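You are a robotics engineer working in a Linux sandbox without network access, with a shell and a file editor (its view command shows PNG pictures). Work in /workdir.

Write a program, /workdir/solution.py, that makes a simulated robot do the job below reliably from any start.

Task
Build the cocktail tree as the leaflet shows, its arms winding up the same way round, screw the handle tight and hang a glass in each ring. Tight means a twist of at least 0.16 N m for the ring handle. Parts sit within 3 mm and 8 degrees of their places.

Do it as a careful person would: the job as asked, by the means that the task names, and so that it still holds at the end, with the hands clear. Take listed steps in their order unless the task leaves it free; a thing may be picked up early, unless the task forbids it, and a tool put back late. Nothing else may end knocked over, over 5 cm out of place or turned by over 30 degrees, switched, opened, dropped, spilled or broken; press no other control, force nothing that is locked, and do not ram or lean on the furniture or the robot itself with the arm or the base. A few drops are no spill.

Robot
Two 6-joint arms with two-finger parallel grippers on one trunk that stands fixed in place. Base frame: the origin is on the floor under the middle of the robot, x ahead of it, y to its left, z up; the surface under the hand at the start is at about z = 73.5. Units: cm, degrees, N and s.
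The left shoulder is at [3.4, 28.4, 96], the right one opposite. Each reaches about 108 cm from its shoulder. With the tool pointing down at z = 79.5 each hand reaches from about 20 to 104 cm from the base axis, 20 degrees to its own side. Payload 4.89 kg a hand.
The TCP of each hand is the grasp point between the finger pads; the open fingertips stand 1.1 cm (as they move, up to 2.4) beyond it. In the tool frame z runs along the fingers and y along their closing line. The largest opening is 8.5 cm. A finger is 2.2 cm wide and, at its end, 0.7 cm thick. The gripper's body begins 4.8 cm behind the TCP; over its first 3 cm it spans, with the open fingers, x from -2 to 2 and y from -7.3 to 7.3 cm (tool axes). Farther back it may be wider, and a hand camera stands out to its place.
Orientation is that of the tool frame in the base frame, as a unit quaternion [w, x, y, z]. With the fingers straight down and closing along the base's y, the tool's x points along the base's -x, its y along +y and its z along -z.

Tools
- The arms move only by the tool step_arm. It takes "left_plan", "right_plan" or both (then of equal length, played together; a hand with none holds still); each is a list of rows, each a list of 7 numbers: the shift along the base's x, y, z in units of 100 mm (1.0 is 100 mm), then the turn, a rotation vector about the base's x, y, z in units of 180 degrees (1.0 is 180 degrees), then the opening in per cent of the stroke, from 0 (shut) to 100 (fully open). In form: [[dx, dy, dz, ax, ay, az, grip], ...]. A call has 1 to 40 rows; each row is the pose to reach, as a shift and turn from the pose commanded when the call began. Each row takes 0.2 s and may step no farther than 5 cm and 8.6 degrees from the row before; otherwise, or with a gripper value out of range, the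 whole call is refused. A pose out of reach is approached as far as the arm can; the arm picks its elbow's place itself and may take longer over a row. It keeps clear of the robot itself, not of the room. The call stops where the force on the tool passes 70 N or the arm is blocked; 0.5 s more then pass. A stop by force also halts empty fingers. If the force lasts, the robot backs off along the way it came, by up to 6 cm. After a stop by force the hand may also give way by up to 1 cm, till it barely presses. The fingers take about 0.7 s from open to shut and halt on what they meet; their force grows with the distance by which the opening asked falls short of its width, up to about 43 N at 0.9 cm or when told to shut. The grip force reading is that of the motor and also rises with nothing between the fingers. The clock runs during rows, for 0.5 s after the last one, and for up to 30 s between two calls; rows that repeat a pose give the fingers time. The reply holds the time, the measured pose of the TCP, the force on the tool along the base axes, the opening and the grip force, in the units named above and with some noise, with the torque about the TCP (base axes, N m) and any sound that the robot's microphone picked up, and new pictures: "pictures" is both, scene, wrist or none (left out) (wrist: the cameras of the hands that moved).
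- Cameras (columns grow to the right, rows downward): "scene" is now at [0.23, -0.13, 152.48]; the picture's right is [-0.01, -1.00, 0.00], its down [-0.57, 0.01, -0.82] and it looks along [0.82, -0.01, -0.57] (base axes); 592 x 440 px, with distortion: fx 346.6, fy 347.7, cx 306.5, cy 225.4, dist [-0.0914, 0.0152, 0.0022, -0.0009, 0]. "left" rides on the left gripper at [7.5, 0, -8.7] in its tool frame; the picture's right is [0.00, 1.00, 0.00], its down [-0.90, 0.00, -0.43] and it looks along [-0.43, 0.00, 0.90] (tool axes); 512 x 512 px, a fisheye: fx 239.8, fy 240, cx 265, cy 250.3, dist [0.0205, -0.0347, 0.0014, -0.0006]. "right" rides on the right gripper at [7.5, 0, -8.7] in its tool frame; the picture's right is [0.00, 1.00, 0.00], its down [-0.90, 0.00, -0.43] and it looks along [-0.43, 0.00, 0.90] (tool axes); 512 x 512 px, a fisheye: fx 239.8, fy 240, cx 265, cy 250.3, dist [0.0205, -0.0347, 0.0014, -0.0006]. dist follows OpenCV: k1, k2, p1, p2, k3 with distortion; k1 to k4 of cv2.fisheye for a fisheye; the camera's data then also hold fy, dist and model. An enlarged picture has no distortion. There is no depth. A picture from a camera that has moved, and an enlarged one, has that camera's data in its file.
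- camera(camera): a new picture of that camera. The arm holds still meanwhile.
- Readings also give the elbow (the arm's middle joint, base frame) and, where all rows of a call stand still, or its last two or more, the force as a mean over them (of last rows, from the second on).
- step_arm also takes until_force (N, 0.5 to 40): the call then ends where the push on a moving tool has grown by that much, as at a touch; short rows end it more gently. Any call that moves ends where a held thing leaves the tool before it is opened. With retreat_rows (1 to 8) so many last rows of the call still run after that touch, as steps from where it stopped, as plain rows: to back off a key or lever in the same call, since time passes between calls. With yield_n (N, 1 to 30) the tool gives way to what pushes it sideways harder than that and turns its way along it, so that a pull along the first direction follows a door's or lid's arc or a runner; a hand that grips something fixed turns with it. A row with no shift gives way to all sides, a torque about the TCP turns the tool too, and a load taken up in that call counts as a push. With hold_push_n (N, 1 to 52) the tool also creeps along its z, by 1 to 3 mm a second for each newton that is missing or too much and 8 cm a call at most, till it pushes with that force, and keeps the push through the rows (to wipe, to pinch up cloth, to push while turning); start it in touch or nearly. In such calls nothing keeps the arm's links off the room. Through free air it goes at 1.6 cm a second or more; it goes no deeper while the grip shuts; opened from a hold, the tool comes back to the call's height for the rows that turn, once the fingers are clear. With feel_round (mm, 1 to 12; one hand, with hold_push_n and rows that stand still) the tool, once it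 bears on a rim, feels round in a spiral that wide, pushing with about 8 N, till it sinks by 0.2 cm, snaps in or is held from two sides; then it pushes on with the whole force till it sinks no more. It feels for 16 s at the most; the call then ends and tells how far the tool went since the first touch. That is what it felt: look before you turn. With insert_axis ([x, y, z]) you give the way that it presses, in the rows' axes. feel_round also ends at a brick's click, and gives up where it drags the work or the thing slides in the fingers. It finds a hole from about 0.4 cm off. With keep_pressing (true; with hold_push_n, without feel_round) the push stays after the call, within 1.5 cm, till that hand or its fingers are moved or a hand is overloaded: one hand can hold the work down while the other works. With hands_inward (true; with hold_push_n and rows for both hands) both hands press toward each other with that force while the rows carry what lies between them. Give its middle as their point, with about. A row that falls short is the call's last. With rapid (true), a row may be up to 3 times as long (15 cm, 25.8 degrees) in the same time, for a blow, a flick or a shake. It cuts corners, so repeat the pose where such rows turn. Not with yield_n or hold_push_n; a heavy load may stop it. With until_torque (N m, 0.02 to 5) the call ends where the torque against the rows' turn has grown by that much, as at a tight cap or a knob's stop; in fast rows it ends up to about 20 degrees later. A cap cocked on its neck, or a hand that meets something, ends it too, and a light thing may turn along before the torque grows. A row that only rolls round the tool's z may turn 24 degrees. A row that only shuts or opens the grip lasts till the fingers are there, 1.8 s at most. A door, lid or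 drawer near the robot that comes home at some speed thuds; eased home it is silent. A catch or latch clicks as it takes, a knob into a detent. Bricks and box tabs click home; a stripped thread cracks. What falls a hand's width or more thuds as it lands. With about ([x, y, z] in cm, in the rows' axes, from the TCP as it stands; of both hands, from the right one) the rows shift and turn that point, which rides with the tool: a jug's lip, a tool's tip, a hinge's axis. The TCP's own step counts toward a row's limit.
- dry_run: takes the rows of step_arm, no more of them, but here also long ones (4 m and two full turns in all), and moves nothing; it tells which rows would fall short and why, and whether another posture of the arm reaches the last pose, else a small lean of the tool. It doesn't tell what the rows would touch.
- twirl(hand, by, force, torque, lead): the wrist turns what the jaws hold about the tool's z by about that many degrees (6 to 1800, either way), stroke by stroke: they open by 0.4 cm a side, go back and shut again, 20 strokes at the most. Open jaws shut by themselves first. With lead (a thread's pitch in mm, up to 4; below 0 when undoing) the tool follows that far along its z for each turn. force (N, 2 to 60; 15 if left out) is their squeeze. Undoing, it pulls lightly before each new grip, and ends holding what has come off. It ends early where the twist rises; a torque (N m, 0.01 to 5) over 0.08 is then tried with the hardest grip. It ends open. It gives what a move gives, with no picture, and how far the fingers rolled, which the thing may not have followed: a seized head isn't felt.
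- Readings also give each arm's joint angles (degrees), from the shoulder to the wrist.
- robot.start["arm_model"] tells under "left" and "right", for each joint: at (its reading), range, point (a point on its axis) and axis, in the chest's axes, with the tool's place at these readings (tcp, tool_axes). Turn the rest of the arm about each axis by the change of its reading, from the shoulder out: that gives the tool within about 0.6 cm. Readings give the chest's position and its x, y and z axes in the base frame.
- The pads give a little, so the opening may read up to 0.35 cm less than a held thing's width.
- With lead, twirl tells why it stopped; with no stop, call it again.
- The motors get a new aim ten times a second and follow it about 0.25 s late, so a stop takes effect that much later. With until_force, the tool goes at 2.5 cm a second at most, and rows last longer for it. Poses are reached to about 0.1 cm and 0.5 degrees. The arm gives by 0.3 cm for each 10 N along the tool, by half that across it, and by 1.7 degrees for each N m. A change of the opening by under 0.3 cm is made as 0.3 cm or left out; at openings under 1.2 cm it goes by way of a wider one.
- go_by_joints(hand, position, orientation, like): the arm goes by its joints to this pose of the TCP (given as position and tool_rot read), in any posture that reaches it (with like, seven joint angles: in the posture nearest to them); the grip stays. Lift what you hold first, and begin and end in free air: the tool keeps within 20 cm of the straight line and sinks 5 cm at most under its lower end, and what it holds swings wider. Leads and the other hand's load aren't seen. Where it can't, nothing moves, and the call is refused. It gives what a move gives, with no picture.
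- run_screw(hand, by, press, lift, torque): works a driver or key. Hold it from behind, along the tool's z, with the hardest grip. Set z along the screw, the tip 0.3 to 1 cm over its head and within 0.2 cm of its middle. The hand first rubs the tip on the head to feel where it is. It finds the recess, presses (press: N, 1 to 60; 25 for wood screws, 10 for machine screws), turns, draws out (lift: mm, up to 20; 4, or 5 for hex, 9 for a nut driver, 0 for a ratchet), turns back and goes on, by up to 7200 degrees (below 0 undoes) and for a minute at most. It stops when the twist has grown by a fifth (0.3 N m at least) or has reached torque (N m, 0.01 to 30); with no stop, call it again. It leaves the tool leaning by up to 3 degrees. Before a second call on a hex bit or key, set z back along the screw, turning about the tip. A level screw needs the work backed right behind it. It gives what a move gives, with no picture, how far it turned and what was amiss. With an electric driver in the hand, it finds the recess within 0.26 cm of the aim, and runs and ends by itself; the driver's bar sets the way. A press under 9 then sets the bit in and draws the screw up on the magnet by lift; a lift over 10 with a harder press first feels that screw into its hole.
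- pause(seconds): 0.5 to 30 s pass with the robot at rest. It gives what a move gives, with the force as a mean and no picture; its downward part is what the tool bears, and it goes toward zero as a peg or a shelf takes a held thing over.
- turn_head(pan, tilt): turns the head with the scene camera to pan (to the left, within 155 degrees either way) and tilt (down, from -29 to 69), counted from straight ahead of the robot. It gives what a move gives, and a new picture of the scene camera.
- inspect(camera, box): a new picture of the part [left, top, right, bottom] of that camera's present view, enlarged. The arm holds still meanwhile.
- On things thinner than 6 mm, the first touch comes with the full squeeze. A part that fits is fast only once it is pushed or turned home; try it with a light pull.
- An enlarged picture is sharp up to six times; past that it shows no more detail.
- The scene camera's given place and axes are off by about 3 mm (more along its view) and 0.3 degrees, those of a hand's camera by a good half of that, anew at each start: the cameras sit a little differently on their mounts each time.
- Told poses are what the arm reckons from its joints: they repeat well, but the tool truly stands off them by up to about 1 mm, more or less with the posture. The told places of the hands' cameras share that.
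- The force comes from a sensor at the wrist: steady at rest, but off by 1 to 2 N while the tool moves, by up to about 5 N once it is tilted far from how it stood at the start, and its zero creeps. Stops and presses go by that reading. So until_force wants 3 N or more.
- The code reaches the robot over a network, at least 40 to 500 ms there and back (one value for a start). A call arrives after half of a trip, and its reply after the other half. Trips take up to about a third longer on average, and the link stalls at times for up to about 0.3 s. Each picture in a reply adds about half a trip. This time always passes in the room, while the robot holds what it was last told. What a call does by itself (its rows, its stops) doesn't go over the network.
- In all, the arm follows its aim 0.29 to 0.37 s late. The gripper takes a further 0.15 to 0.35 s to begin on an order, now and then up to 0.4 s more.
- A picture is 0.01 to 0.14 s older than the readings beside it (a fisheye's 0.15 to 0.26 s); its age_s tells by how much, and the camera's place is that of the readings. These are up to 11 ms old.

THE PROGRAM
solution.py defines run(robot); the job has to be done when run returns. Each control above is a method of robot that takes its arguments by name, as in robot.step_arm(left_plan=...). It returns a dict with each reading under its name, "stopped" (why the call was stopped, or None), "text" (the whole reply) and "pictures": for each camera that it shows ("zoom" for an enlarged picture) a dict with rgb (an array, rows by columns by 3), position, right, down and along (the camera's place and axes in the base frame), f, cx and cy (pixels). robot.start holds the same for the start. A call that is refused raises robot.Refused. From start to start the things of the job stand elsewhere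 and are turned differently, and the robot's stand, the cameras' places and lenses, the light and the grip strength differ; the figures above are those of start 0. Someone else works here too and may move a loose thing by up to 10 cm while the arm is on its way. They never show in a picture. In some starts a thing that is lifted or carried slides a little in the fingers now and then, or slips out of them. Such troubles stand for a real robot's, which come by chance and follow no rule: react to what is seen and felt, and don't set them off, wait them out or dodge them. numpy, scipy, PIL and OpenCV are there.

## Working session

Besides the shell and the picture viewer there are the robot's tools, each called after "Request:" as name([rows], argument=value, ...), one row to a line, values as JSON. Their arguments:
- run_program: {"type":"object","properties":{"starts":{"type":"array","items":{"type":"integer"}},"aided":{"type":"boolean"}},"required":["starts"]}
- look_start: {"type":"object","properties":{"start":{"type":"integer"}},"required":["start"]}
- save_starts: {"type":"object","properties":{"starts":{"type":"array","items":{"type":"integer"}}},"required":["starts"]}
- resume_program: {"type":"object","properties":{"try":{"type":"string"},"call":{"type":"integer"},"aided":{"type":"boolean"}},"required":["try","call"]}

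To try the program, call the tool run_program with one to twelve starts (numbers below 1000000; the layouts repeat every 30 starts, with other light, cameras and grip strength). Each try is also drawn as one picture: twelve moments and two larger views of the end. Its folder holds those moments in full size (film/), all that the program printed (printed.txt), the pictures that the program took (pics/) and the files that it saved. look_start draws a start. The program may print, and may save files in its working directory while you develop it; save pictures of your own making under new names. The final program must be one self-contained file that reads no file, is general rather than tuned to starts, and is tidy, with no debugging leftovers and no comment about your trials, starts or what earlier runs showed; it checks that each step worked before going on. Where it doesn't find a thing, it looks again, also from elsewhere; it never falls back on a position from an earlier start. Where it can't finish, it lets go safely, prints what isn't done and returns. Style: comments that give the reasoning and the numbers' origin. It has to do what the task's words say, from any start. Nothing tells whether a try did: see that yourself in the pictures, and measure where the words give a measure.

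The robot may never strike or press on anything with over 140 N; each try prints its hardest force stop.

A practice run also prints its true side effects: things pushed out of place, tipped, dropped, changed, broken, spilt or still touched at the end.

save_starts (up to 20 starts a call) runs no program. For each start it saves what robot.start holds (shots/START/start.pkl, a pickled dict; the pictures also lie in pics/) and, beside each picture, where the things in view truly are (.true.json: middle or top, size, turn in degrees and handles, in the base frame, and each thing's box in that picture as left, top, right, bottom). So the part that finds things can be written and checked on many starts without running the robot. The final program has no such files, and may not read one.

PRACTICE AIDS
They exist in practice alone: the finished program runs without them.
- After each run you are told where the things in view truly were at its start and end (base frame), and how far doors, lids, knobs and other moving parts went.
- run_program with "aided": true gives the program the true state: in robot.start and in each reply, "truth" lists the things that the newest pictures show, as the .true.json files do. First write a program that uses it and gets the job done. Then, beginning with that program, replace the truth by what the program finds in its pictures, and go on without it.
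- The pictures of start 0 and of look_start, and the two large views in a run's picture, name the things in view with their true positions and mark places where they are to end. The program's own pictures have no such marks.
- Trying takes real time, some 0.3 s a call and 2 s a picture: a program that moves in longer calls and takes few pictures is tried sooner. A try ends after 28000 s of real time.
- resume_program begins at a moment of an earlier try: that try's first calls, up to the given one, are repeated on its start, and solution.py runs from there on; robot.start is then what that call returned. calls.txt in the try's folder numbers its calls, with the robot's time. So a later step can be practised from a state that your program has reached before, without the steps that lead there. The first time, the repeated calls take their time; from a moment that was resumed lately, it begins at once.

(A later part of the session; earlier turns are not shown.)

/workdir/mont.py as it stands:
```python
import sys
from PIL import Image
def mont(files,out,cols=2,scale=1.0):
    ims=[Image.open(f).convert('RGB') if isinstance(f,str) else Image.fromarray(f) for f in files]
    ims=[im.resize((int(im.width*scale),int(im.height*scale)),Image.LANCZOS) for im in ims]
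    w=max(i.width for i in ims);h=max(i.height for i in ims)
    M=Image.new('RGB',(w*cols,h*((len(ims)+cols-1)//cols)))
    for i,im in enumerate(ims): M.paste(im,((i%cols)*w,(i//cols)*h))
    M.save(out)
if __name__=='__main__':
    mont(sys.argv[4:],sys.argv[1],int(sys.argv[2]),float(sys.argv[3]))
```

```bash
cd /workdir && sed -n 300,560p src/4_job.py
```

```text
        height = np.inf
        while True:
            hand.move(hand.pose_for(goal, yaw) - 0.5 * RISE, pace=SLOW, until_force=force)
            before, height = height, hand.held.place[2] - goal.place[2]
            # A brush on the way also stops the hand, but only once.
            if height < 0.3 or before - height < 0.15 or not hand.grips:
                return height

    def seats(self, hand, goal, yaw, force, slack):
        """Whether the load goes down to within `slack` of the goal. If not, it is lifted again."""
        over, start = hand.pose, hand.held.place[2]
        height = self.lower(hand, goal, yaw, force)
        if not hand.grips:
            # What slips out once it is well in drops home by itself.
            if start - hand.held.place[2] > 2:
                return True
            raise Setback(f'the {goal.kind.name} is lost on the way down')
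        if abs(height) > slack:
            hand.go(over)
        return abs(height) <= slack

    def put_down(self, hand, spot, yaw):
        """Stand the load on the mat."""
        hand.travel(hand.pose_for(spot, yaw) + (spot.kind.bite + HOVER) * RISE, self.room())
        self.lower(hand, spot, yaw)
        self.release(hand)
        self.loose.append(spot)

    def relay(self, things, goal, lift, leans, hands, on_post):
        """Move one of the things to a free spot from which it can be brought to the goal."""
        kind, room = goal.kind, self.room()
        low, high = self.area
        # The kit's own extent, 4 cm inside the area, is sure to be on the mat.
        places = np.r_[(low + high) / 2, self.mat] + grid(*((high - low) / 2 - 7), 5.0)
        spots = [Thing(kind, place, spin(turn)) for place in places for turn in np.arange(0, kind.period or 1, 60)]
        spots.sort(key=lambda spot: level_distance(spot.place, 0) - 3 * room.clearance(spot.skin + UP * 5).min())
        for spot in [spot for spot in spots if room.nearest.query(spot.skin)[0].min() > 3][:60]:
            onward = self.plan([spot], goal, lift, leans, hands, on_post)
            carry = onward and onward.gap > 1 and self.plan(things, spot, kind.bite + HOVER, GLASS_LEANS if kind is GLASS else TABLE_LEANS)
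            if carry:
                self.take(carry)
                self.put_down(carry.hand, spot, None if kind is ARM else carry.give_yaw)
                return
        raise Setback(f'no hand can bring a {kind.name} to its place')

    def fetch(self, goal, lift, leans, hands=None, on_post=False):
        """Find a thing of the goal's kind and take it in a grip that can lower it onto the goal."""
        for _ in range(3):
            self.clear_hands()
            self.survey()
            things = [thing for thing in self.loose if thing.kind is goal.kind]
            if not things:
                raise Setback(f'no {goal.kind.name} is to be seen')
            carry = self.plan(things, goal, lift, leans, hands, on_post)
            if carry:
                self.take(carry)
                return carry
            self.relay(things, goal, lift, leans, hands, on_post)
        raise Setback(f'the {goal.kind.name} stays out of reach')

    # -- The steps ----------------------------------------------------------------------------

    def draw_base_near(self):
        """Screwing needs the hand upright over the post; bring the base just within that reach."""
        hand = self.screwing_hand = min(self.hands, key=lambda hand: level_distance(self.base.place, hand.shoulder))
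        homeward = unit((hand.shoulder - self.base.place) * [1, 1, 0])
        shifts = np.arange(0, 15, 0.1)[:, None] * homeward
        top = grip_poses(Thing(HANDLE, self.base.place + UP * (STUD_TOP + 0.8)), 0, 0)
        shift = shifts[np.argmax(hand.posture(top + np.c_[shifts, 0 * shifts[:, :2]])[0] > 1.2)]
        carry = self.plan([self.base], self.base.shifted(shift), 1, [STACK_LEAN], [hand], on_post=True)
        hand.opening = BASE.width + JAW_GAP
        # From here the camera looks straight down on the post.
        view = grip_poses(self.base, carry.take_yaw, STACK_LEAN) + (BASE.bite + HOVER) * RISE
        view[:3] -= 2.5 * heading(carry.take_yaw)
        hand.travel(view, self.room())
        self.find_post(hand, reach=1.5, turn=36)
        # The post's sides point five ways; the first arm takes the one nearest to the robot.
        self.base.rot = spin(180 + wrap(self.base.yaw - 180, 72))
        goal = self.base.shifted(shift)
        carry = self.plan([self.base], goal, 1, [STACK_LEAN], [hand], on_post=True)
        pose = grip_poses(self.base, carry.take_yaw, STACK_LEAN)
        hand.travel(pose + (BASE.bite + HOVER) * RISE, self.room())
        self.grip(hand, self.base, pose)
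        try:
            # The arm gives 0.3 cm under the base's kilogram.
            hand.go(pose + RISE, hand.pose_for(goal) + RISE, pace=SLOW)
            self.lower(hand, goal, force=7)
        finally:
            self.base = Thing(BASE, [*hand.held.place[:2], self.mat], goal.rot)
            self.release(hand)

    def bring_over_post(self, hand, part, yaw, nudge):
        """Line the load up just over the stud, by one look at both. Returns its place on the tree."""
        lift = (STUD_TOP + 0.7 - part.place[2]) * RISE
        hand.travel(beside_post(hand.pose_for(self.on_tree(part), yaw) + lift), self.room())
        self.check_load(hand)
        self.find_post(hand)
        goal = self.on_tree(part).shifted(spin(hand.pose[3]) @ nudge)
        hand.go(hand.pose_for(goal, yaw) + lift, pace=SLOW)
        return goal

    def thread(self, part):
        """Put the next part on the post and lead it down to its seat."""
        kind = part.kind
        leans = [lean for lean, most in STACK_LEANS if STUD_TOP - part.place[2] - kind.height < most]
        carry = self.fetch(self.on_tree(part), STUD_TOP + 0.7 - part.place[2], leans, on_post=True)
        hand, yaw = carry.hand, None if kind is ARM else carry.give_yaw
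        for nudge in NUDGES:
            if self.seats(hand, self.bring_over_post(hand, part, yaw, nudge), yaw, force=7, slack=0.3):
                break
        else:
            raise Setback(f'the {kind.name} does not go down the post')
        self.built.append(part)
        self.release(hand)

    def start_handle(self):
        """Stand the handle on the stud and turn it till the thread holds it."""
        part = Thing(HANDLE, UP * STACK_TOP)
        hand = self.fetch(self.on_tree(part), STUD_TOP + 0.7 - STACK_TOP, [0], [self.screwing_hand], True).hand
        # Wound back so far, the wrist has room for three quarters of a turn.
        yaw = hand.posture(grip_poses(self.on_tree(part), 0, 0))[2] + 160
        for nudge in NUDGES:
            goal = self.bring_over_post(hand, part, yaw, nudge)
            over, hanging = hand.pose, hand.reading('wrist_force')[2]
            # The thread begins 0.85 cm over the seat; on the stud's tip the handle stays 1.45 over it.
            if self.seats(hand, goal.shifted(0.7 * UP), yaw, force=5, slack=0.4):
                # The arm gives 0.03 cm a newton: a push of 6 N for the first turn, then a light pull.
                hand.go(hand.pose - 0.2 * RISE)
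                for _ in range(2):
                    hand.roll(-135, 5, about=(hand.held.place - hand.place).tolist())
                hand.go(hand.pose + 0.35 * RISE)
                if hand.reading('wrist_force')[2] < hanging - 2.5:
                    break
                hand.go(hand.pose + RISE, over)
        else:
            raise Setback('the handle does not catch the thread')
        hand.go(hand.pose - 0.2 * RISE)
        self.built.append(Thing(HANDLE, UP * (hand.held.place[2] - self.mat), spin(hand.pose[3] - self.base.yaw)))
        hand.load = None
        hand.set_opening(RING_CLEARED)

    def turn_handle(self, angle, step, torque):
        """One grip and clockwise turn of the handle. Tells whether the twist grew to `torque`."""
        hand, handle = self.screwing_hand, self.on_tree(self.built[-1])
        pose = grip_poses(handle, handle.yaw, 0)
        plane = hand.posture(pose)[2]
        # The ring looks the same after half a turn; this choice leaves the wrist room for the stroke.
        middle = plane + angle / 2 - 20 * (angle < 180)
        pose[3] = middle + wrap(pose[3] - middle, 180)
        if level_distance(hand.place, pose[:3]) > 1:
            hand.opening = RING_CLEARED
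            hand.travel(pose, self.room())
        hand.take_measured_pose()
        hand.go(pose)
        hand.set_opening(0)
        if abs(hand.reading('width') - HANDLE.width) > 0.4:
            hand.set_opening(RING_CLEARED)
            raise Setback('the fingers missed the handle')
        height = hand.place[2]
        stopped = hand.roll(-angle, step, until_torque=torque)
        # The handle draws the hand down with it.
        self.built[-1] = Thing(HANDLE, self.built[-1].place + UP * (hand.place[2] - height),
                               spin(hand.pose[3] - self.base.yaw))
        hand.set_opening(RING_CLEARED)
        return bool(stopped) and 'torque' in stopped

    def tighten_handle(self):
        # It has 0.85 cm to go, at 0.08 cm a half turn.
        for _ in range(16):
            if self.turn_handle(180, 5, SEATING_TWIST):
                break
        else:
            raise Setback('the handle does not come tight')
        self.turn_handle(26, 2, FINAL_TWIST)
        self.screwing_hand.take_measured_pose()
        self.clear_hands()
        # The twist may have turned the whole tree a little.
        self.find_tree(reach=2)

    def hang_glass(self, arm):
        """Pass a glass's foot through the arm's ring and lower it till its bowl rests there."""
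        ring = self.on_tree(Thing(RING, arm.world(ARM_RING.centre)))
        drop, lift = UP * (RING_HEIGHT - GLASS_DROP), GLASS_DROP + 1.5
        carry = self.fetch(Thing(GLASS, ring.place + drop), lift, GLASS_LEANS)
        hand, yaw = carry.hand, carry.give_yaw
        for nudge in NUDGES:
            hand.travel(hand.pose_for(Thing(GLASS, ring.place + drop), yaw) + lift * RISE, self.room())
            self.check_load(hand)
            ring, _ = hand.measure(ring, 1.2, rise=0.2)
            if ring.score < 0.4:
                raise Setback('the ring is not where it was')
            goal = Thing(GLASS, ring.place + drop + spin(yaw) @ nudge)
            hand.go(hand.pose_for(goal, yaw) + lift * RISE, pace=SLOW)
            if self.seats(hand, goal, yaw, TOUCH, slack=0.6):
                break
        else:
            raise Setback('the glass does not go into its ring')
        self.built.append(goal.seen_from(self.base.place, self.base.rot))
        self.release(hand)
        hand.measure(goal, 0.7, rise=0.3, tilt=5)

    # -- The whole ----------------------------------------------------------------------------

    def clear_hands(self):
        """Put back what a hand still holds, and bring both to rest."""
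        for hand in self.hands:
            if hand.load:
                hand.set_opening(hand.opening)    # time for emptied fingers to shut
            if hand.load and not hand.grips:
                print(f'the {hand.load.kind.name} has slipped out of the fingers')
                self.release(hand)
            if hand.load:
                self.put_down(hand, *hand.source)
            if np.abs(hand.pose - hand.rest).max() > 1:
                self.rest(hand)

    def attempt(self, step, *arguments):
        """Whether a step gets done. After a setback the hands are cleared and it is begun anew."""
        for count in range(ATTEMPTS):
            try:
                if count and self.base:
                    self.clear_hands()
                    self.find_tree(reach=10)
                    self.survey()
                step(*arguments)
                return True
            except (Setback, self.robot.Refused) as setback:
                print(f'setback: {setback}')
        return False

    def let_go(self):
        """Stand what is still held on whatever is under it, and draw back."""
        for hand in self.hands:
            if hand.load:
                hand.move(hand.pose - RISE * (hand.held.place[2] - TABLE), pace=SLOW, until_force=TOUCH)
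                self.release(hand)
        self.clear_hands()

    def build(self):
        parts = stack_places()
        steps = [('find the kit', self.get_bearings)]
        steps += [(f'check the {hand.side} camera', self.calibrate, hand) for hand in self.hands]
        steps += [('bring the base within reach', self.draw_base_near)]
        steps += [(f'put on a {part.kind.name}', self.thread, part) for part in parts]
        steps += [('start the handle', self.start_handle), ('tighten the handle', self.tighten_handle)]
        # From the lowest ring up, so that no glass stands over the ring being filled.
        steps += [('hang a glass', self.hang_glass, part) for part in parts if part.kind is ARM]
        steps += [('clear the hands', self.clear_hands)]
        while steps and self.attempt(*steps[0][1:]):
            steps.pop(0)
        if steps:
            if not self.attempt(self.clear_hands):
                self.attempt(self.let_go)
            print('not done:', '; '.join(step[0] for step in steps))
        else:
            print('the tree is built, its handle is tight and all five glasses hang')


def run(robot):
    Job(robot).build()
```

```bash
cd /workdir && cat dev_hook.py; echo ------; cat devlib.py; echo -----; cat mkdev.sh build.sh show.sh; echo ----; ls; ls runs | tail -30; nproc; free -g
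```

```text
# ======== DEV HOOK ========
import time as _time, pickle as _pickle, base64 as _b64, traceback as _tb, sys as _sys
np.set_printoptions(precision=2, suppress=True, linewidth=220)
_D = dict(calls=0, truth=[], n=0, t0=_time.time(), clock=0, job=None)
_KINDS = {k.name: k for k in (BASE, POST_END, SLEEVE, SPACER, ARM, COLLAR, HANDLE, GLASS, RING)}
class _Proxy:
    def __init__(s, r): s._r = r; s.start = r.start; s.Refused = r.Refused
    def __getattr__(s, name):
        f = getattr(s._r, name)
        def g(**kw):
            r = f(**kw); _D['calls'] += 1; _D['clock'] = r.get('clock', _D['clock'])
            if r.get('truth'): _D['truth'] = r['truth']
            snd = [l for l in r.get('text', '').split('\n') if 'sound' in l.lower() or 'heard' in l.lower()]
            if snd: print('      SOUND', snd)
            if name not in ('step_arm', 'inspect', 'turn_head', 'pause'): print('   ', name, {k: v for k, v in kw.items()}, '->', r['text'][:400].replace('\n', ' | '))
            return r
        return g
_play = Hand.play
def _play2(self, poses, **o):
    r = _play(self, poses, **o)
    err = self.place - poses[-1][:3]
    print('  c%d %s %s n%d %s e%s F%s T%s w%.2f/%.0f %s' % (_D['calls'], self.side[0], poses[-1], len(poses), o or '', err, self.reading('wrist_force'), self.reading('wrist_torque'), self.reading('width'), self.reading('grasp_force'), (r or '').replace('the force on the tool changed by as much as was asked','FORCE').replace('the commanded pose now lies','')[:100]))
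    return r
Hand.play = _play2
_roll = Hand.roll
def _roll2(self, angle, step, **o):
    r = _roll(self, angle, step, **o)
    print('  c%d SCREW %d -> %s F%s T%s %s' % (_D['calls'], angle, self.pose, self.reading('wrist_force'), self.reading('wrist_torque'), (r or '')[:70]))
    return r
Hand.roll = _roll2
def _truth_err(t):
    name = {'glass': 'cordial glass'}.get(t.kind.name, t.kind.name); best = ''
    c = []
    for x in _D['truth']:
        if isinstance(x, dict) and x.get('name') == name and 'centre' in x: c.append(t.middle - np.array(x['centre']))
    return min(c, key=np.linalg.norm) if c else ''
def _overlay(pic, things, tag):
    im = np.ascontiguousarray(pic.rgb[..., ::-1]).copy()
    for t in things:
        pts, _ = t.outline(pic.eye, max(0.05, 6 / pic.scale(t.middle)), [o for o in pic.others if o is not t])
        for u in pic.project(pts): cv2.circle(im, (int(u[0] * 8), int(u[1] * 8)), 6, (0, 0, 255), -1, cv2.LINE_AA, 3)
    cv2.putText(im, tag, (5, 18), 0, 0.55, (255, 255, 0), 2, cv2.LINE_AA)
    cv2.imwrite('ov_%03d.jpg' % _D['calls'], im, [1, 88])
_locate = locate
def locate(picture, thing, *a, **k):
    t = _locate(picture, thing, *a, **k)
    print('  c%d SEE %s %s yaw %.1f tilt %.1f score %.2f moved %s %.1f truth-err %s' % (_D['calls'], t.kind.name, t.place, t.yaw, t.tilt, t.score, t.place - thing.place, wrap(t.yaw - thing.yaw), _truth_err(t)))
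    _overlay(picture, [t], 'c%d %s %.2f' % (_D['calls'], t.kind.name, t.score))
    return t
_find_tree = Job.find_tree
def _find_tree2(self, reach):
    t0 = _time.time(); global refine; r0 = refine
    def r(pics, t, *a):
        s = r0(pics, t, *a); print('  c%d SEE tree %s yaw %.1f score %.2f was %s %.1f %.1fs' % (_D['calls'], s.place, s.yaw, s.score, self.base.place, self.base.yaw, _time.time() - t0)); _overlay(pics[0], [s], 'c%d tree' % _D['calls']); return s
    refine = r
    try: _find_tree(self, reach)
    finally: refine = r0
Job.find_tree = _find_tree2
_check = Job.check_load
def _check2(self, hand):
    a = hand.load; _check(self, hand); b = hand.load
    print('      LOAD %s shift %s turn %s held %s err %s' % (b.kind.name, b.place - a.place, np.degrees(Rotation.from_matrix(b.rot @ a.rot.T).as_rotvec()), hand.held.place, _truth_err(hand.held)))
Job.check_load = _check2
_stock = take_stock
def take_stock(pictures, wanted, places):
    t0 = _time.time(); f = _stock(pictures, wanted, places)
    print('  c%d STOCK %.1fs' % (_D['calls'], _time.time() - t0), ' '.join('%s(%.1f,%.1f|%.2f)' % (t.kind.name.split()[-1][:3], *t.place[:2], t.score) for t in f))
    return f
def _enc(o):
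    if isinstance(o, Thing): return ('T', o.kind.name, o.place.tolist(), o.rot.tolist())
    if isinstance(o, Hand): return ('H', o.side)
    if isinstance(o, list): return [_enc(x) for x in o]
    if isinstance(o, dict) and 'rgb' in o: return {**o, 'rgb': o['rgb'].shape}
    return o
def _dec(o, job):
    if isinstance(o, tuple) and isinstance(o[0], str) and o[0] == 'T': return Thing(_KINDS[o[1]], o[2], np.array(o[3]))
    if isinstance(o, tuple) and isinstance(o[0], str) and o[0] == 'H': return job.hands[o[1] == 'right']
    if isinstance(o, list): return [_dec(x, job) for x in o]
    if isinstance(o, dict) and 'rgb' in o: return {**o, 'rgb': np.zeros(o['rgb'], np.uint8)}
    return o
_HF = ('load', 'opening', 'aim', 'pose', 'lens', 'camera_place', 'camera_axes', 'mount_error')
def _checkpoint(job):
    st = dict(job={k: _enc(v) for k, v in vars(job).items() if k not in ('robot', 'hands')}, hands=[{k: _enc(getattr(h, k)) for k in _HF} for h in job.hands], calls=_D['calls'], n=_D['n'])
    open('ck_%03d.pkl' % _D['calls'], 'wb').write(_pickle.dumps(st))
_attempt = Job.attempt
_RESUME = globals().get('_RESUME')
def _attempt2(self, step, *a):
    _D['n'] += 1
    if _RESUME and _D['n'] <= _D['skip']: return True
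    print('STEP %d %s %s  [call %d, clock %.0f, real %.0f]' % (_D['n'], step.__name__, ' '.join(getattr(getattr(x, 'kind', None), 'name', getattr(x, 'side', '')) for x in a), _D['calls'], _D['clock'], _time.time() - _D['t0']))
    r = _attempt(self, step, *a)
    if step.__name__ == 'calibrate': print('  mount', a[0].mount_error, 'mat %.2f' % self.mat, 'head', self.head_error)
    if r: _checkpoint(self)
    if _D['n'] == globals().get('_STOP'): raise SystemExit
    return r
Job.attempt = _attempt2
_init = Job.__init__
def _init2(self, robot):
    if _RESUME:
        st = _pickle.loads(_b64.b64decode(_RESUME))
        robot.start = dict(robot.start); robot.start['pictures'] = {s: _dec(h['lens'], None) for s, h in zip(('left', 'right'), st['hands'])}
    _init(self, robot); _D['job'] = self
    if _RESUME:
        for k, v in st['job'].items(): setattr(self, k, _dec(v, self))
        self.area = np.array(self.area)
        for h, d in zip(self.hands, st['hands']):
            for k, v in d.items(): setattr(h, k, _dec(v, self))
        _D['calls'], _D['skip'] = st['calls'], st['n']
Job.__init__ = _init2
_run = run
def run(robot):
    try: _run(_Proxy(robot))
    except SystemExit: pass
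    except Exception: _tb.print_exc(file=_sys.stdout)
    print('END calls %d clock %.0f real %.0f' % (_D['calls'], _D['clock'], _time.time() - _D['t0']))
------
import glob,json,types,sys
import numpy as np, cv2
from PIL import Image
def source():
    m=types.ModuleType('S')
    src='\n\n'.join(open(f).read() for f in sorted(glob.glob('/workdir/src/[0-9]_*.py')))
    open('/workdir/tmp/_all.py','w').write(src)
    exec(compile(src,'/workdir/tmp/_all.py','exec'),m.__dict__)
    return m
def load(f):
    f=f[:-4] if f.endswith('.png') else f
    p=json.load(open(f+'.json'));p['rgb']=np.array(Image.open(f+'.png').convert('RGB'));return p
def draw(pic,things,z=1,label=True):
    im=cv2.resize(pic.rgb,None,fx=z,fy=z,interpolation=cv2.INTER_CUBIC)
    for t in things:
        pts,_=t.outline(pic.eye,max(0.05,5/pic.scale(t.middle)/z),[o for o in pic.others])
        for u in (pic.project(pts)+0.5)*z-0.5:
            cv2.circle(im,(int(u[0]*8),int(u[1]*8)),6,(255,0,0),-1,cv2.LINE_AA,3)
        if label:
            u=pic.project(t.place)*z
            cv2.putText(im,'%s %.2f'%(t.kind.name[-6:],t.score),(int(u[0])-30,int(u[1])+28),0,0.42,(0,0,255),1,cv2.LINE_AA)
    return im
def from_ck(S,f,start='shots/0/start.pkl'):
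    import pickle
    class R: pass
    R.start=pickle.load(open(start,'rb'))
    J=S.Job(R);st=pickle.load(open(f,'rb'))
    K={k.name:k for k in vars(S).values() if isinstance(k,S.Kind)}
    def dec(o):
        if isinstance(o,tuple) and isinstance(o[0],str) and o[0]=='T': return S.Thing(K[o[1]],o[2],np.array(o[3]))
        if isinstance(o,tuple) and isinstance(o[0],str) and o[0]=='H': return J.hands[o[1]=='right']
        if isinstance(o,list): return [dec(x) for x in o]
        return o
    for k,v in st['job'].items(): setattr(J,k,dec(v))
    for h,d in zip(J.hands,st['hands']):
        for k,v in d.items(): setattr(h,k,dec(v))
    return J
-----
#!/bin/bash
# usage: ./mkdev.sh [stop_step|0] [checkpoint.pkl] [extra dev file]
cd /workdir
echo "_STOP = ${1:-0}" > tmp/opts.py
if [ -n "$2" ] && [ "$2" != "-" ]; then echo "_RESUME = '$(base64 -w0 $2)'" >> tmp/opts.py; fi
./build.sh tmp/opts.py dev_hook.py $3
#!/bin/bash
# usage: ./build.sh [dev files...]
cd /workdir
python3 - "$@" <<'PY'
import sys,glob
parts=[open(f).read().strip('\n') for f in sorted(glob.glob('src/[0-9]_*.py'))+sys.argv[1:]]
open('solution.py','w').write('\n\n\n'.join(parts)+'\n')
PY
python3 -c "import ast;ast.parse(open('/workdir/solution.py').read())"
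#!/bin/bash
# usage: ./show.sh RUN [pattern] [width] -- compact log
grep -E "${2:-STEP|SOUND|setback|Error|stopped|not |slipped|END|mount}" runs/$1/printed.txt | sed -e 's/truth-err *$//' -e "s/{'until_force': /{uf/" -e 's/  */ /g' -e 's/on the row.s line.*//' -e 's/stopped in row/stop/' -e 's/ ([a-z]* hand):/ /' | cut -c1-${3:-170}
----
build.sh
dev_hook.py
devlib.py
kin.py
lib_dev.py
measure.py
measure2.py
measure3.py
mkdev.sh
mont.py
pics
runs
shots
show.sh
solution.py
src
start0
t_close.py
t_dbg.py
t_kin.py
t_plan.py
t_survey.py
tmp
005_start2
005_start3
005_start4
005_start5
005_start6
005_start7
005_start8
006_start0
007_start0
008_start3
009_start23
009_start5
009_start9
010_start0
011_start0
012_start0
013_start0
014_start0
015_start0
016_start0
017_start0
018_start0
019_start0
020_start0
021_start0
022_start0
023_start31
023_start32
023_start33
023_start34
2
               total        used        free      shared  buff/cache   available
Mem:               3           0           3           0           0           3
Swap:              0           0           0
```

```bash
cd /workdir && ./show.sh 023_start31 "STEP|STOCK|setback|slipped|not |END|mount" 330 | head -90; ls runs/023_start31 | head -30; ls runs/023_start31/film
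```

```text
STEP 1 get_bearings [call 0, clock 0, real 0]
 c7 STOCK 16.1s bas(87.7,9.0|0.66) sle(90.7,-4.5|0.71) arm(88.1,37.5|0.64) arm(79.1,37.5|0.63) arm(82.2,22.5|0.61) arm(73.1,22.5|0.61) arm(91.1,22.5|0.61) han(70.1,43.5|0.67) spa(83.1,-10.5|0.67) spa(83.1,-4.0|0.66) spa(76.1,-10.5|0.66) spa(76.1,-4.0|0.65) gla(72.7,-23.0|0.63) gla(81.7,-18.6|0.59) gla(81.8,-28.6|0.59) gla(91.3,-
 c23 STOCK 1.8s col(90.4,-10.8|0.83)
STEP 2 calibrate left [call 23, clock 34, real 55]
 mount [-0.21 0.11 0.22] mat 74.39 head [-0.23 0. 0.39]
STEP 3 calibrate right [call 38, clock 75, real 89]
 mount [-0.2 -0.03 -0.12] mat 74.46 head [-0.25 0.1 0.46]
STEP 4 draw_base_near [call 51, clock 107, real 117]
STEP 5 thread long sleeve [call 62, clock 129, real 142]
 c66 STOCK 9.9s sle(90.5,-4.4|0.73) arm(87.9,37.6|0.63) arm(78.9,37.6|0.62) arm(81.9,22.6|0.62) arm(90.9,22.6|0.62) arm(72.9,22.6|0.61) han(69.9,43.6|0.66) col(90.4,-11.0|0.71) spa(82.9,-10.4|0.68) spa(82.9,-3.9|0.68) spa(75.9,-10.4|0.67) spa(75.9,-3.9|0.67) gla(72.5,-23.0|0.58) gla(90.9,-28.0|0.57) gla(91.0,-18.0|0.56) gla(81.5
STEP 6 thread ring arm [call 79, clock 177, real 211]
 c84 STOCK 8.6s arm(87.9,37.6|0.63) arm(90.9,22.6|0.62) arm(78.9,37.6|0.62) arm(81.9,22.6|0.61) arm(72.9,22.6|0.61) han(69.9,43.6|0.65) col(90.4,-10.9|0.72) spa(82.9,-10.4|0.68) spa(82.9,-3.9|0.67) spa(75.9,-10.4|0.67) spa(75.9,-3.9|0.66) gla(72.4,-23.0|0.59) gla(90.9,-28.0|0.57) gla(91.0,-18.0|0.57) gla(81.5,-18.5|0.57) gla(81.
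STEP 7 thread short spacer [call 98, clock 229, real 287]
 c102 STOCK 5.9s arm(87.9,37.6|0.63) arm(90.9,22.6|0.62) arm(78.9,37.6|0.62) arm(72.9,22.6|0.60) han(69.9,43.6|0.65) col(90.4,-10.9|0.72) spa(82.9,-10.4|0.68) spa(82.9,-3.9|0.67) spa(75.9,-10.4|0.67) spa(75.9,-3.9|0.66) gla(72.4,-23.0|0.59) gla(81.5,-18.5|0.57) gla(90.9,-28.0|0.57) gla(91.0,-18.0|0.57) gla(81.5,-28.5|0.55)
STEP 8 thread ring arm [call 116, clock 275, real 347]
 c121 STOCK 5.8s arm(87.9,37.6|0.63) arm(90.9,22.6|0.62) arm(78.9,37.6|0.62) arm(72.9,22.6|0.60) han(69.9,43.6|0.65) col(90.4,-10.9|0.72) spa(82.9,-10.4|0.68) spa(82.9,-3.9|0.67) spa(75.9,-10.4|0.67) gla(72.4,-23.0|0.60) gla(81.5,-18.5|0.58) gla(91.0,-18.0|0.57) gla(90.9,-28.0|0.57) gla(81.5,-28.5|0.55)
STEP 9 thread short spacer [call 135, clock 321, real 409]
 c139 STOCK 5.8s arm(90.9,22.6|0.62) arm(78.9,37.6|0.61) arm(72.9,22.6|0.60) han(69.9,43.6|0.65) col(90.4,-10.9|0.72) spa(82.9,-10.4|0.67) spa(82.9,-3.9|0.67) spa(75.9,-10.4|0.67) gla(72.4,-23.0|0.60) gla(81.5,-18.5|0.58) gla(90.9,-28.0|0.57) gla(91.0,-18.0|0.57) gla(81.5,-28.5|0.55)
STEP 10 thread ring arm [call 153, clock 362, real 465]
 c158 STOCK 5.6s arm(90.9,22.6|0.62) arm(78.9,37.6|0.61) arm(72.9,22.6|0.60) han(69.9,43.6|0.64) col(90.4,-10.9|0.72) spa(82.9,-3.9|0.67) spa(82.9,-10.4|0.67) gla(81.5,-18.5|0.58) gla(91.0,-18.0|0.58) gla(90.9,-28.0|0.57) gla(81.5,-28.5|0.57) gla(103.8,14.6|0.48)
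STEP 11 thread short spacer [call 172, clock 411, real 535]
 c176 STOCK 5.0s arm(78.9,37.6|0.61) arm(72.9,22.6|0.61) han(69.9,43.6|0.64) col(90.4,-10.9|0.72) spa(82.9,-10.5|0.67) spa(82.9,-3.9|0.67) gla(81.5,-18.5|0.58) gla(90.9,-28.0|0.57) gla(91.0,-18.0|0.57) gla(81.5,-28.5|0.57) gla(101.3,-27.7|0.46)
STEP 12 thread ring arm [call 189, clock 450, real 589]
 c194 STOCK 4.5s arm(78.9,37.6|0.61) arm(72.9,22.6|0.60) han(69.9,43.6|0.64) col(90.4,-11.0|0.71) spa(82.9,-3.9|0.67) gla(81.5,-18.5|0.58) gla(91.0,-18.0|0.58) gla(90.9,-28.0|0.57) gla(81.4,-28.5|0.57) gla(103.4,8.9|0.45)
STEP 13 thread short spacer [call 207, clock 488, real 641]
 c211 STOCK 4.6s arm(72.9,22.6|0.59) han(69.9,43.6|0.65) col(90.4,-11.0|0.71) spa(82.9,-3.9|0.67) gla(90.9,-28.0|0.58) gla(81.5,-28.5|0.58) gla(81.5,-18.5|0.58) gla(91.0,-18.0|0.58) gla(101.4,-27.7|0.46)
STEP 14 thread ring arm [call 225, clock 530, real 697]
 c229 STOCK 3.8s arm(72.9,22.6|0.60) han(69.9,43.6|0.65) col(90.4,-11.0|0.71) gla(91.0,-18.0|0.59) gla(81.5,-18.5|0.59) gla(90.9,-28.0|0.58) gla(81.4,-28.5|0.57) gla(101.3,-27.7|0.46)
STEP 15 thread top collar [call 242, clock 563, real 744]
 c246 STOCK 3.0s han(69.9,43.6|0.65) col(90.4,-11.0|0.71) gla(81.5,-18.5|0.59) gla(90.9,-28.0|0.58) gla(81.5,-28.5|0.58) gla(91.0,-18.0|0.58) gla(101.3,-27.7|0.46)
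STEP 16 start_handle [call 260, clock 601, real 795]
 c265 STOCK 2.7s han(69.9,43.6|0.65) gla(91.0,-18.0|0.59) gla(81.5,-18.5|0.59) gla(90.9,-28.0|0.58) gla(81.5,-28.5|0.57) gla(101.3,-27.7|0.46)
STEP 17 tighten_handle [call 282, clock 650, real 914]
 c331 SCREW -180 -> [ 84.78 10.15 102.48 3.55 0.11] F[ 0.5 -1.4 -0.4] T[ 0.17 0.11 -0.18] stop 12  the torque grew by the amount asked; th
 c335 SCREW -26 -> [ 84.67 10.1 102.49 -16.8 0.02] F[-0.1 -1.1 -0.3] T[ 0.07 0.04 -0.18] stop 12  the torque grew by the amount asked; th
STEP 18 hang_glass ring arm [call 338, clock 846, real 1460]
 c341 STOCK 1.7s gla(91.0,-18.0|0.59) gla(81.5,-18.5|0.58) gla(90.9,-28.0|0.58) gla(81.5,-28.5|0.57) gla(101.4,-27.7|0.45)
STEP 19 hang_glass ring arm [call 363, clock 894, real 1535]
 c367 STOCK 1.5s gla(81.4,-28.5|0.61) gla(91.0,-18.0|0.59) gla(81.5,-18.5|0.58)
STEP 20 hang_glass ring arm [call 381, clock 926, real 1579]
 c385 STOCK 1.2s gla(81.4,-18.5|0.62) gla(81.4,-28.5|0.60)
setback: the right hand was stopped: stop 1  the held thing left the tool; the commanded pose is now the measured one
the glass has slipped out of the fingers
 c400 STOCK 1.2s gla(81.4,-18.3|0.62) gla(81.5,-28.5|0.61)
 c403 STOCK 1.2s gla(81.4,-18.3|0.62) gla(81.5,-28.5|0.60)
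STEP 21 hang_glass ring arm [call 417, clock 994, real 1672]
 c421 STOCK 1.9s gla(81.5,-28.5|0.61)
STEP 22 hang_glass ring arm [call 435, clock 1031, real 1722]
 c439 STOCK 0.8s 
setback: no hand can bring a glass to its place
 c443 STOCK 0.8s 
 c446 STOCK 0.8s 
setback: no hand can bring a glass to its place
 c450 STOCK 0.8s 
 c453 STOCK 0.8s 
setback: no hand can bring a glass to its place
 c457 STOCK 0.8s 
 c460 STOCK 0.7s 
setback: no hand can bring a glass to its place
 c464 STOCK 0.8s 
 c467 STOCK 0.7s 
setback: no hand can bring a glass to its place
 c471 STOCK 0.8s 
 c474 STOCK 0.8s 
setback: no hand can bring a glass to its place
STEP 23 clear_hands [call 474, clock 1036, real 1884]
not done: hang a glass; clear the hands
END calls 474 clock 1036 real 1884
calls.txt
ck_023.pkl
ck_038.pkl
ck_051.pkl
ck_062.pkl
ck_079.pkl
ck_098.pkl
ck_116.pkl
ck_135.pkl
ck_153.pkl
ck_172.pkl
ck_189.pkl
ck_207.pkl
ck_225.pkl
ck_242.pkl
ck_260.pkl
ck_282.pkl
ck_338.pkl
ck_363.pkl
ck_381.pkl
ck_417.pkl
ck_435.pkl
ck_474.pkl
film
film.png
ov_025.jpg
ov_027.jpg
ov_029.jpg
ov_031.jpg
ov_034.jpg
00_0s.png
01_41s.png
02_73s.png
03_113s.png
04_183s.png
05_248s.png
06_359s.png
07_456s.png
08_630s.png
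09_876s.png
10_973s.png
11_1122s.png
```

```bash
cd /workdir && awk '/^STEP 9 /,/^STEP 11 /' runs/023_start31/printed.txt | sed -e 's/  */ /g' | cut -c1-220 | head -60; ls runs/023_start31/pics | sed -n 1,400p | tr '\n' ' ' | cut -c1-3000; sed -n 136,160p runs/023_start31/calls.txt | cut -c1-200
```

```text
STEP 9 thread short spacer [call 135, clock 321, real 409]
 c136 l [ 48. 55.99 104.01 -0. 0. ] n19 e[ 0.01 0.02 -0.06] F[ 0.3 -0.8 0.4] T[0.12 0.05 0.01] w5.45/0 
 c139 STOCK 5.8s arm(90.9,22.6|0.62) arm(78.9,37.6|0.61) arm(72.9,22.6|0.60) han(69.9,43.6|0.65) col(90.4,-10.9|0.72) spa(82.9,-10.4|0.67) spa(82.9,-3.9|0.67) spa(75.9,-10.4|0.67) gla(72.4,-23.0|0.60) gla(81.5,-18.5|0.58
 c141 r [ 75.48 -10.35 80.51 168. -34. ] n33 e[-0.06 -0.05 -0.05] F[-0.4 0.4 0. ] T[-0.04 -0.02 -0.01] w5.45/0 
 c142 SEE short spacer [ 75.87 -10.42 74.46] yaw -0.0 tilt 0.0 score 0.79 moved [-0.01 0.02 0. ] -0.0 truth-err 
 c143 r [ 75.46 -10.33 78.51 168. -34. ] n1 e[ 0.05 -0.04 0.01] F[-1. -0.1 0.5] T[ 0.04 -0.05 0.03] w5.45/0 
 c144 r [ 75.46 -10.33 77.15 168. -34. ] n2 {'until_force': 4.0} e[-0.03 0.02 0. ] F[-0.1 0.4 0.8] T[0.01 0.06 0.01] w5.45/0 
 c145 r [ 75.46 -10.33 77.15 168. -34. ] n2 e[-0.04 0. -0.01] F[-0.2 -0.3 0.2] T[0.06 0.02 0.03] w3.12/26 
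 c146 r [ 75.46 -10.33 80.51 168. -34. ] n2 e[-0. 0. -0.02] F[-0.5 0.1 -0.7] T[ 0. -0.08 -0.01] w3.12/26 
 c147 r [ 81.41 10.19 103.74 179.82 -33.9 ] n19 e[ 0.02 0.01 -0. ] F[-0.7 -0.1 0.2] T[ 0.03 -0.06 0. ] w3.12/26 
 c148 SEE short spacer [ 81.83 10.26 101.09] yaw 11.6 tilt 0.1 score 0.73 moved [-0.06 0.06 0.04] 0.0 truth-err 
 LOAD short spacer shift [-0.03 -0.06 -0.06] turn [ 0. -0. -0.] held [ 81.83 10.26 101.09] err 
 c149 SEE post [84.77 10.28 74.46] yaw -161.9 tilt 0.0 score 0.47 moved [-0.01 0.1 0. ] 0.3 truth-err 
 c150 r [ 84.36 10.22 103.7 179.82 -33.9 ] n4 e[ 0.01 -0.03 0.03] F[-0.9 0.3 -0.1] T[ 0.02 -0.1 -0.01] w3.12/26 
 c151 r [ 84.36 10.22 91.75 179.82 -33.9 ] n15 {'until_force': 7} e[0.03 0.01 0.53] F[-0.4 -0.3 1.4] T[ 0.1 -0.07 0.04] w3.12/26 stopped in row 15 (right hand): FORCE; on the row's line, as far along as the tool got
 c152 r [ 84.39 10.23 92.28 179.78 -33.83] n2 e[ 0. 0. -0.01] F[-0.5 -0.1 0.2] T[ 0.06 -0.02 0.02] w5.40/0 
 c153 r [ 81.68 10.24 96.82 179.78 -33.83] n3 e[ 0.02 -0.03 -0.03] F[-0.1 0.1 0.1] T[0.03 0.01 0. ] w5.40/0 
STEP 10 thread ring arm [call 153, clock 362, real 465]
 c155 r [ 48. -56.01 104.01 0. 0. ] n32 e[0.04 0.04 0.02] F[-0.2 0.2 0.5] T[-0.03 -0.04 -0.03] w5.40/0 
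 c158 STOCK 5.6s arm(90.9,22.6|0.62) arm(78.9,37.6|0.61) arm(72.9,22.6|0.60) han(69.9,43.6|0.64) col(90.4,-10.9|0.72) spa(82.9,-3.9|0.67) spa(82.9,-10.4|0.67) gla(81.5,-18.5|0.58) gla(91.0,-18.0|0.58) gla(90.9,-28.0|0.57
 c159 l [ 90.51 22.43 81.51 -156.67 -34. ] n29 e[ 0.01 -0.03 0.04] F[-0.1 -0.1 -0.5] T[ 0.05 -0.06 -0.02] w5.45/0 
 c160 SEE hub [90.9 22.48 74.46] yaw 90.5 tilt 0.0 score 0.85 moved [-0. -0.11 0. ] 1.2 truth-err 
 c161 l [ 90.52 22.31 79.51 -155.49 -34. ] n1 e[ 0.04 -0.03 0.02] F[ 0.5 -0.3 -0.4] T[0.07 0.01 0.02] w5.45/0 
 c162 l [ 90.52 22.31 77.71 -155.49 -34. ] n3 {'until_force': 4.0} e[-0.05 -0.03 -0.07] F[ 0.1 -0.2 -0.8] T[ 0.08 -0.07 0. ] w5.45/0 
 c163 l [ 90.52 22.31 77.71 -155.49 -34. ] n2 e[-0.05 -0. -0.05] F[-0.3 -0.7 -0.5] T[ 0.13 -0.09 0.02] w3.17/26 
 c164 l [ 90.52 22.31 81.51 -155.49 -34. ] n2 e[-0.05 -0. 0.06] F[-0.3 -0.5 -1.6] T[ 0.11 -0.12 -0.02] w3.17/26 
 c166 l [ 84.41 13.62 104.26 96.04 -33.97] n45 e[-0.02 -0.01 -0.05] F[ 0.6 -0.7 -0.8] T[ 0.03 0.1 -0.06] w3.17/25 
 c167 SEE hub [ 84.57 13.16 100.95] yaw -19.3 tilt 0.5 score 0.90 moved [ 0.13 0.02 -0.06] -1.2 truth-err 
 LOAD ring arm shift [-0.02 -0.12 0.05] turn [-0.55 0. 0.81] held [ 84.57 13.14 100.96] err 
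 c168 SEE post [84.82 10.13 74.46] yaw -161.6 tilt 0.0 score 0.64 moved [ 0.06 -0.15 0. ] 0.3 truth-err 
 c169 l [ 84.64 10.58 104.31 97.35 -33.96] n4 e[ 0.05 0.01 -0.02] F[ 0.9 -0.7 -0.7] T[ 0.06 0.12 -0.07] w3.17/26 
 c170 l [ 84.64 10.58 93.36 97.35 -33.96] n14 {'until_force': 7} e[0.03 0.03 0.48] F[ 0. -0.9 0.8] T[0.03 0. 0.01] w3.17/26 stopped in row 14 (left hand): FORCE; on the row's line, as far along as the tool got
 c171 l [ 84.67 10.61 93.84 97.29 -33.79] n2 e[-0.01 0. 0. ] F[ 0.2 -1. -0.1] T[ 0.08 0.03 -0.01] w5.45/0 
 c172 l [ 84.3 13.53 98.74 97.29 -33.79] n3 e[-0.07 0.01 0.01] F[ 0.6 -0.7 0. ] T[ 0.06 0.09 -0.06] w5.47/0 
STEP 11 thread short spacer [call 172, clock 411, real 535]
000_left.json 000_left.png 000_right.json 000_right.png 000_scene.json 000_scene.png 004_scene.json 004_scene.png 005_zoom.json 005_zoom.png 006_zoom.json 006_zoom.png 007_zoom.json 007_zoom.png 008_zoom.json 008_zoom.png 011_zoom.json 011_zoom.png 012_zoom.json 012_zoom.png 013_zoom.json 013_zoom.png 014_zoom.json 014_zoom.png 015_zoom.json 015_zoom.png 016_zoom.json 016_zoom.png 020_zoom.json 020_zoom.png 021_zoom.json 021_zoom.png 022_zoom.json 022_zoom.png 023_zoom.json 023_zoom.png 024_zoom.json 024_zoom.png 025_zoom.json 025_zoom.png 030_zoom.json 030_zoom.png 032_zoom.json 032_zoom.png 035_zoom.json 035_zoom.png 037_zoom.json 037_zoom.png 041_zoom.json 041_zoom.png 044_zoom.json 044_zoom.png 050_zoom.json 050_zoom.png 052_zoom.json 052_zoom.png 055_zoom.json 055_zoom.png 059_zoom.json 059_zoom.png 062_zoom.json 062_zoom.png 069_zoom.json 069_zoom.png 081_zoom.json 081_zoom.png 082_zoom.json 082_zoom.png 083_zoom.json 083_zoom.png 086_zoom.json 086_zoom.png 093_zoom.json 093_zoom.png 094_zoom.json 094_zoom.png 103_zoom.json 103_zoom.png 104_zoom.json 104_zoom.png 105_zoom.json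 105_zoom.png 108_zoom.json 108_zoom.png 116_zoom.json 116_zoom.png 117_zoom.json 117_zoom.png 124_zoom.json 124_zoom.png 125_zoom.json 125_zoom.png 126_zoom.json 126_zoom.png 130_zoom.json 130_zoom.png 137_zoom.json 137_zoom.png 138_zoom.json 138_zoom.png 146_zoom.json 146_zoom.png 147_zoom.json 147_zoom.png 148_zoom.json 148_zoom.png 150_zoom.json 150_zoom.png 158_zoom.json 158_zoom.png 159_zoom.json 159_zoom.png 166_zoom.json 166_zoom.png 167_zoom.json 167_zoom.png 168_zoom.json 168_zoom.png 172_zoom.json 172_zoom.png 178_zoom.json 178_zoom.png 179_zoom.json 179_zoom.png 187_zoom.json 187_zoom.png 188_zoom.json 188_zoom.png 189_zoom.json 189_zoom.png 192_zoom.json 192_zoom.png 199_zoom.json 199_zoom.png 200_zoom.json 200_zoom.png 207_zoom.json 207_zoom.png 208_zoom.json 208_zoom.png 209_zoom.json 209_zoom.png 211_zoom.json 211_zoom.png 218_zoom.json 218_zoom.png 219_zoom.json 219_zoom.png 227_zoom.json 227_zoom.png 228_zoom.json 228_zoom.png 229_zoom.json 229_zoom.png 231_zoom.json 231_zoom.png 237_zoom.json 237_zoom.png 238_zoom.json 238_zoom.png 245_zoom.json 245_zoom.png 246_zoom.json 246_zoom.png 247_zoom.json 247_zoom.png 251_zoom.json 251_zoom.png 257_zoom.json 257_zoom.png 258_zoom.json 258_zoom.png 265_zoom.json 265_zoom.png 266_zoom.json 266_zoom.png 267_zoom.json 267_zoom.png 269_zoom.json 269_zoom.png 275_zoom.json 275_zoom.png 276_zoom.json 276_zoom.png 283_zoom.json 283_zoom.png 284_zoom.json 284_zoom.png 285_zoom.json 285_zoom.png 288_zoom.json 288_zoom.png 294_zoom.json 294_zoom.png 295_zoom.json 295_zoom.png 303_zoom.json 303_zoom.png 304_zoom.json 304_zoom.png 305_zoom.json 305_zoom.png 307_zoom.json 307_zoom.png 313_zoom.json 313_zoom.png 314_zoom.json 314_zoom.png 384_zoom.json 384_zoom.png 385_zoom.json 385_zoom.png 386_zoom.json 386_zoom.png 387_zoom.json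 387_zoom.png 389_zoom.json 389_zoom.png 396_zoom.json 396_zoom.png 397_zoom.json 397_zoom.p
136 325.9 s step_arm
137 326.1 s inspect
138 326.3 s inspect
139 326.6 s inspect
140 339.0 s step_arm
141 340.8 s step_arm
142 341.0 s inspect
143 342.1 s step_arm
144 343.4 s step_arm
145 345.2 s step_arm
146 346.4 s step_arm
147 351.0 s step_arm
148 351.2 s inspect
149 351.6 s inspect
150 353.3 s step_arm
151 359.2 s step_arm
152 360.4 s step_arm
153 361.8 s step_arm
154 367.9 s step_arm
155 369.9 s step_arm
156 370.1 s inspect
157 370.4 s inspect
158 370.6 s inspect
159 383.1 s step_arm
160 383.3 s inspect
```

```bash
cd /workdir && P=runs/023_start31/pics; python3 mont.py tmp/m.png 3 0.9 $P/146_zoom.png $P/147_zoom.png $P/148_zoom.png $P/166_zoom.png $P/167_zoom.png $P/168_zoom.png; awk '/^STEP 7 /,/^STEP 9 /' runs/023_start31/printed.txt | sed -e 's/  */ /g' | cut -c1-150 | grep -v SEE | head -12
```

```text
STEP 7 thread short spacer [call 98, clock 229, real 287]
 c99 l [ 48. 55.99 104.01 -0. 0. ] n25 e[-0.05 -0.03 0.01] F[ 0.5 -0.6 0.2] T[0.08 0.09 0. ] w5.35/0 
 c102 STOCK 5.9s arm(87.9,37.6|0.63) arm(90.9,22.6|0.62) arm(78.9,37.6|0.62) arm(72.9,22.6|0.60) han(69.9,43.6|0.65) col(90.4,-10.9|0.72) spa(82.9,-10
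 c104 r [ 74.78 -3.56 80.26 162. -52. ] n30 e[-0.07 -0.05 -0. ] F[-0.5 -0.3 1.1] T[0.08 0.08 0.06] w5.45/0 
 c106 r [ 74.74 -3.53 78.26 162. -52. ] n1 e[-0.03 0.01 -0.05] F[-0.7 0.4 0.6] T[0.05 0.02 0.03] w5.40/0 
 c107 r [ 74.74 -3.53 76.9 162. -52. ] n2 {'until_force': 4.0} e[0.01 0.02 0.04] F[-1. 0.4 1. ] T[0.02 0.04 0.03] w5.40/0 
 c108 r [ 74.74 -3.53 76.9 162. -52. ] n2 e[0.01 0.01 0.03] F[-1.5 0.7 0.9] T[-0.01 -0.02 0.02] w3.05/26 
 c109 r [ 74.74 -3.53 80.26 162. -52. ] n2 e[ 0.03 -0. -0.03] F[-0.8 -0.6 -0.1] T[ 0.07 -0.04 0.1 ] w3.05/26 
 c110 r [ 86.49 9.81 103.53 167.84 -51.68] n29 e[-0.04 -0.01 0.01] F[-1.3 0.4 0.4] T[ 0.03 -0.03 0. ] w3.05/26 
 LOAD short spacer shift [ 0.03 -0.05 0.04] turn [ 0. -0. -0.] held [ 87.64 9.6 101.07] err 
 c113 r [ 83.55 10.47 103.53 167.84 -51.68] n4 e[ 0.01 0.05 -0.03] F[ 0.3 -0.1 -0.1] T[0.03 0.07 0.03] w3.05/26 
 c114 r [ 83.55 10.47 88.58 167.84 -51.68] n19 {'until_force': 7} e[-0.02 0.03 0.49] F[-0.7 0. 1. ] T[ 0.04 -0.02 0.02] w3.05/26 stopped in row 19 (ri
```

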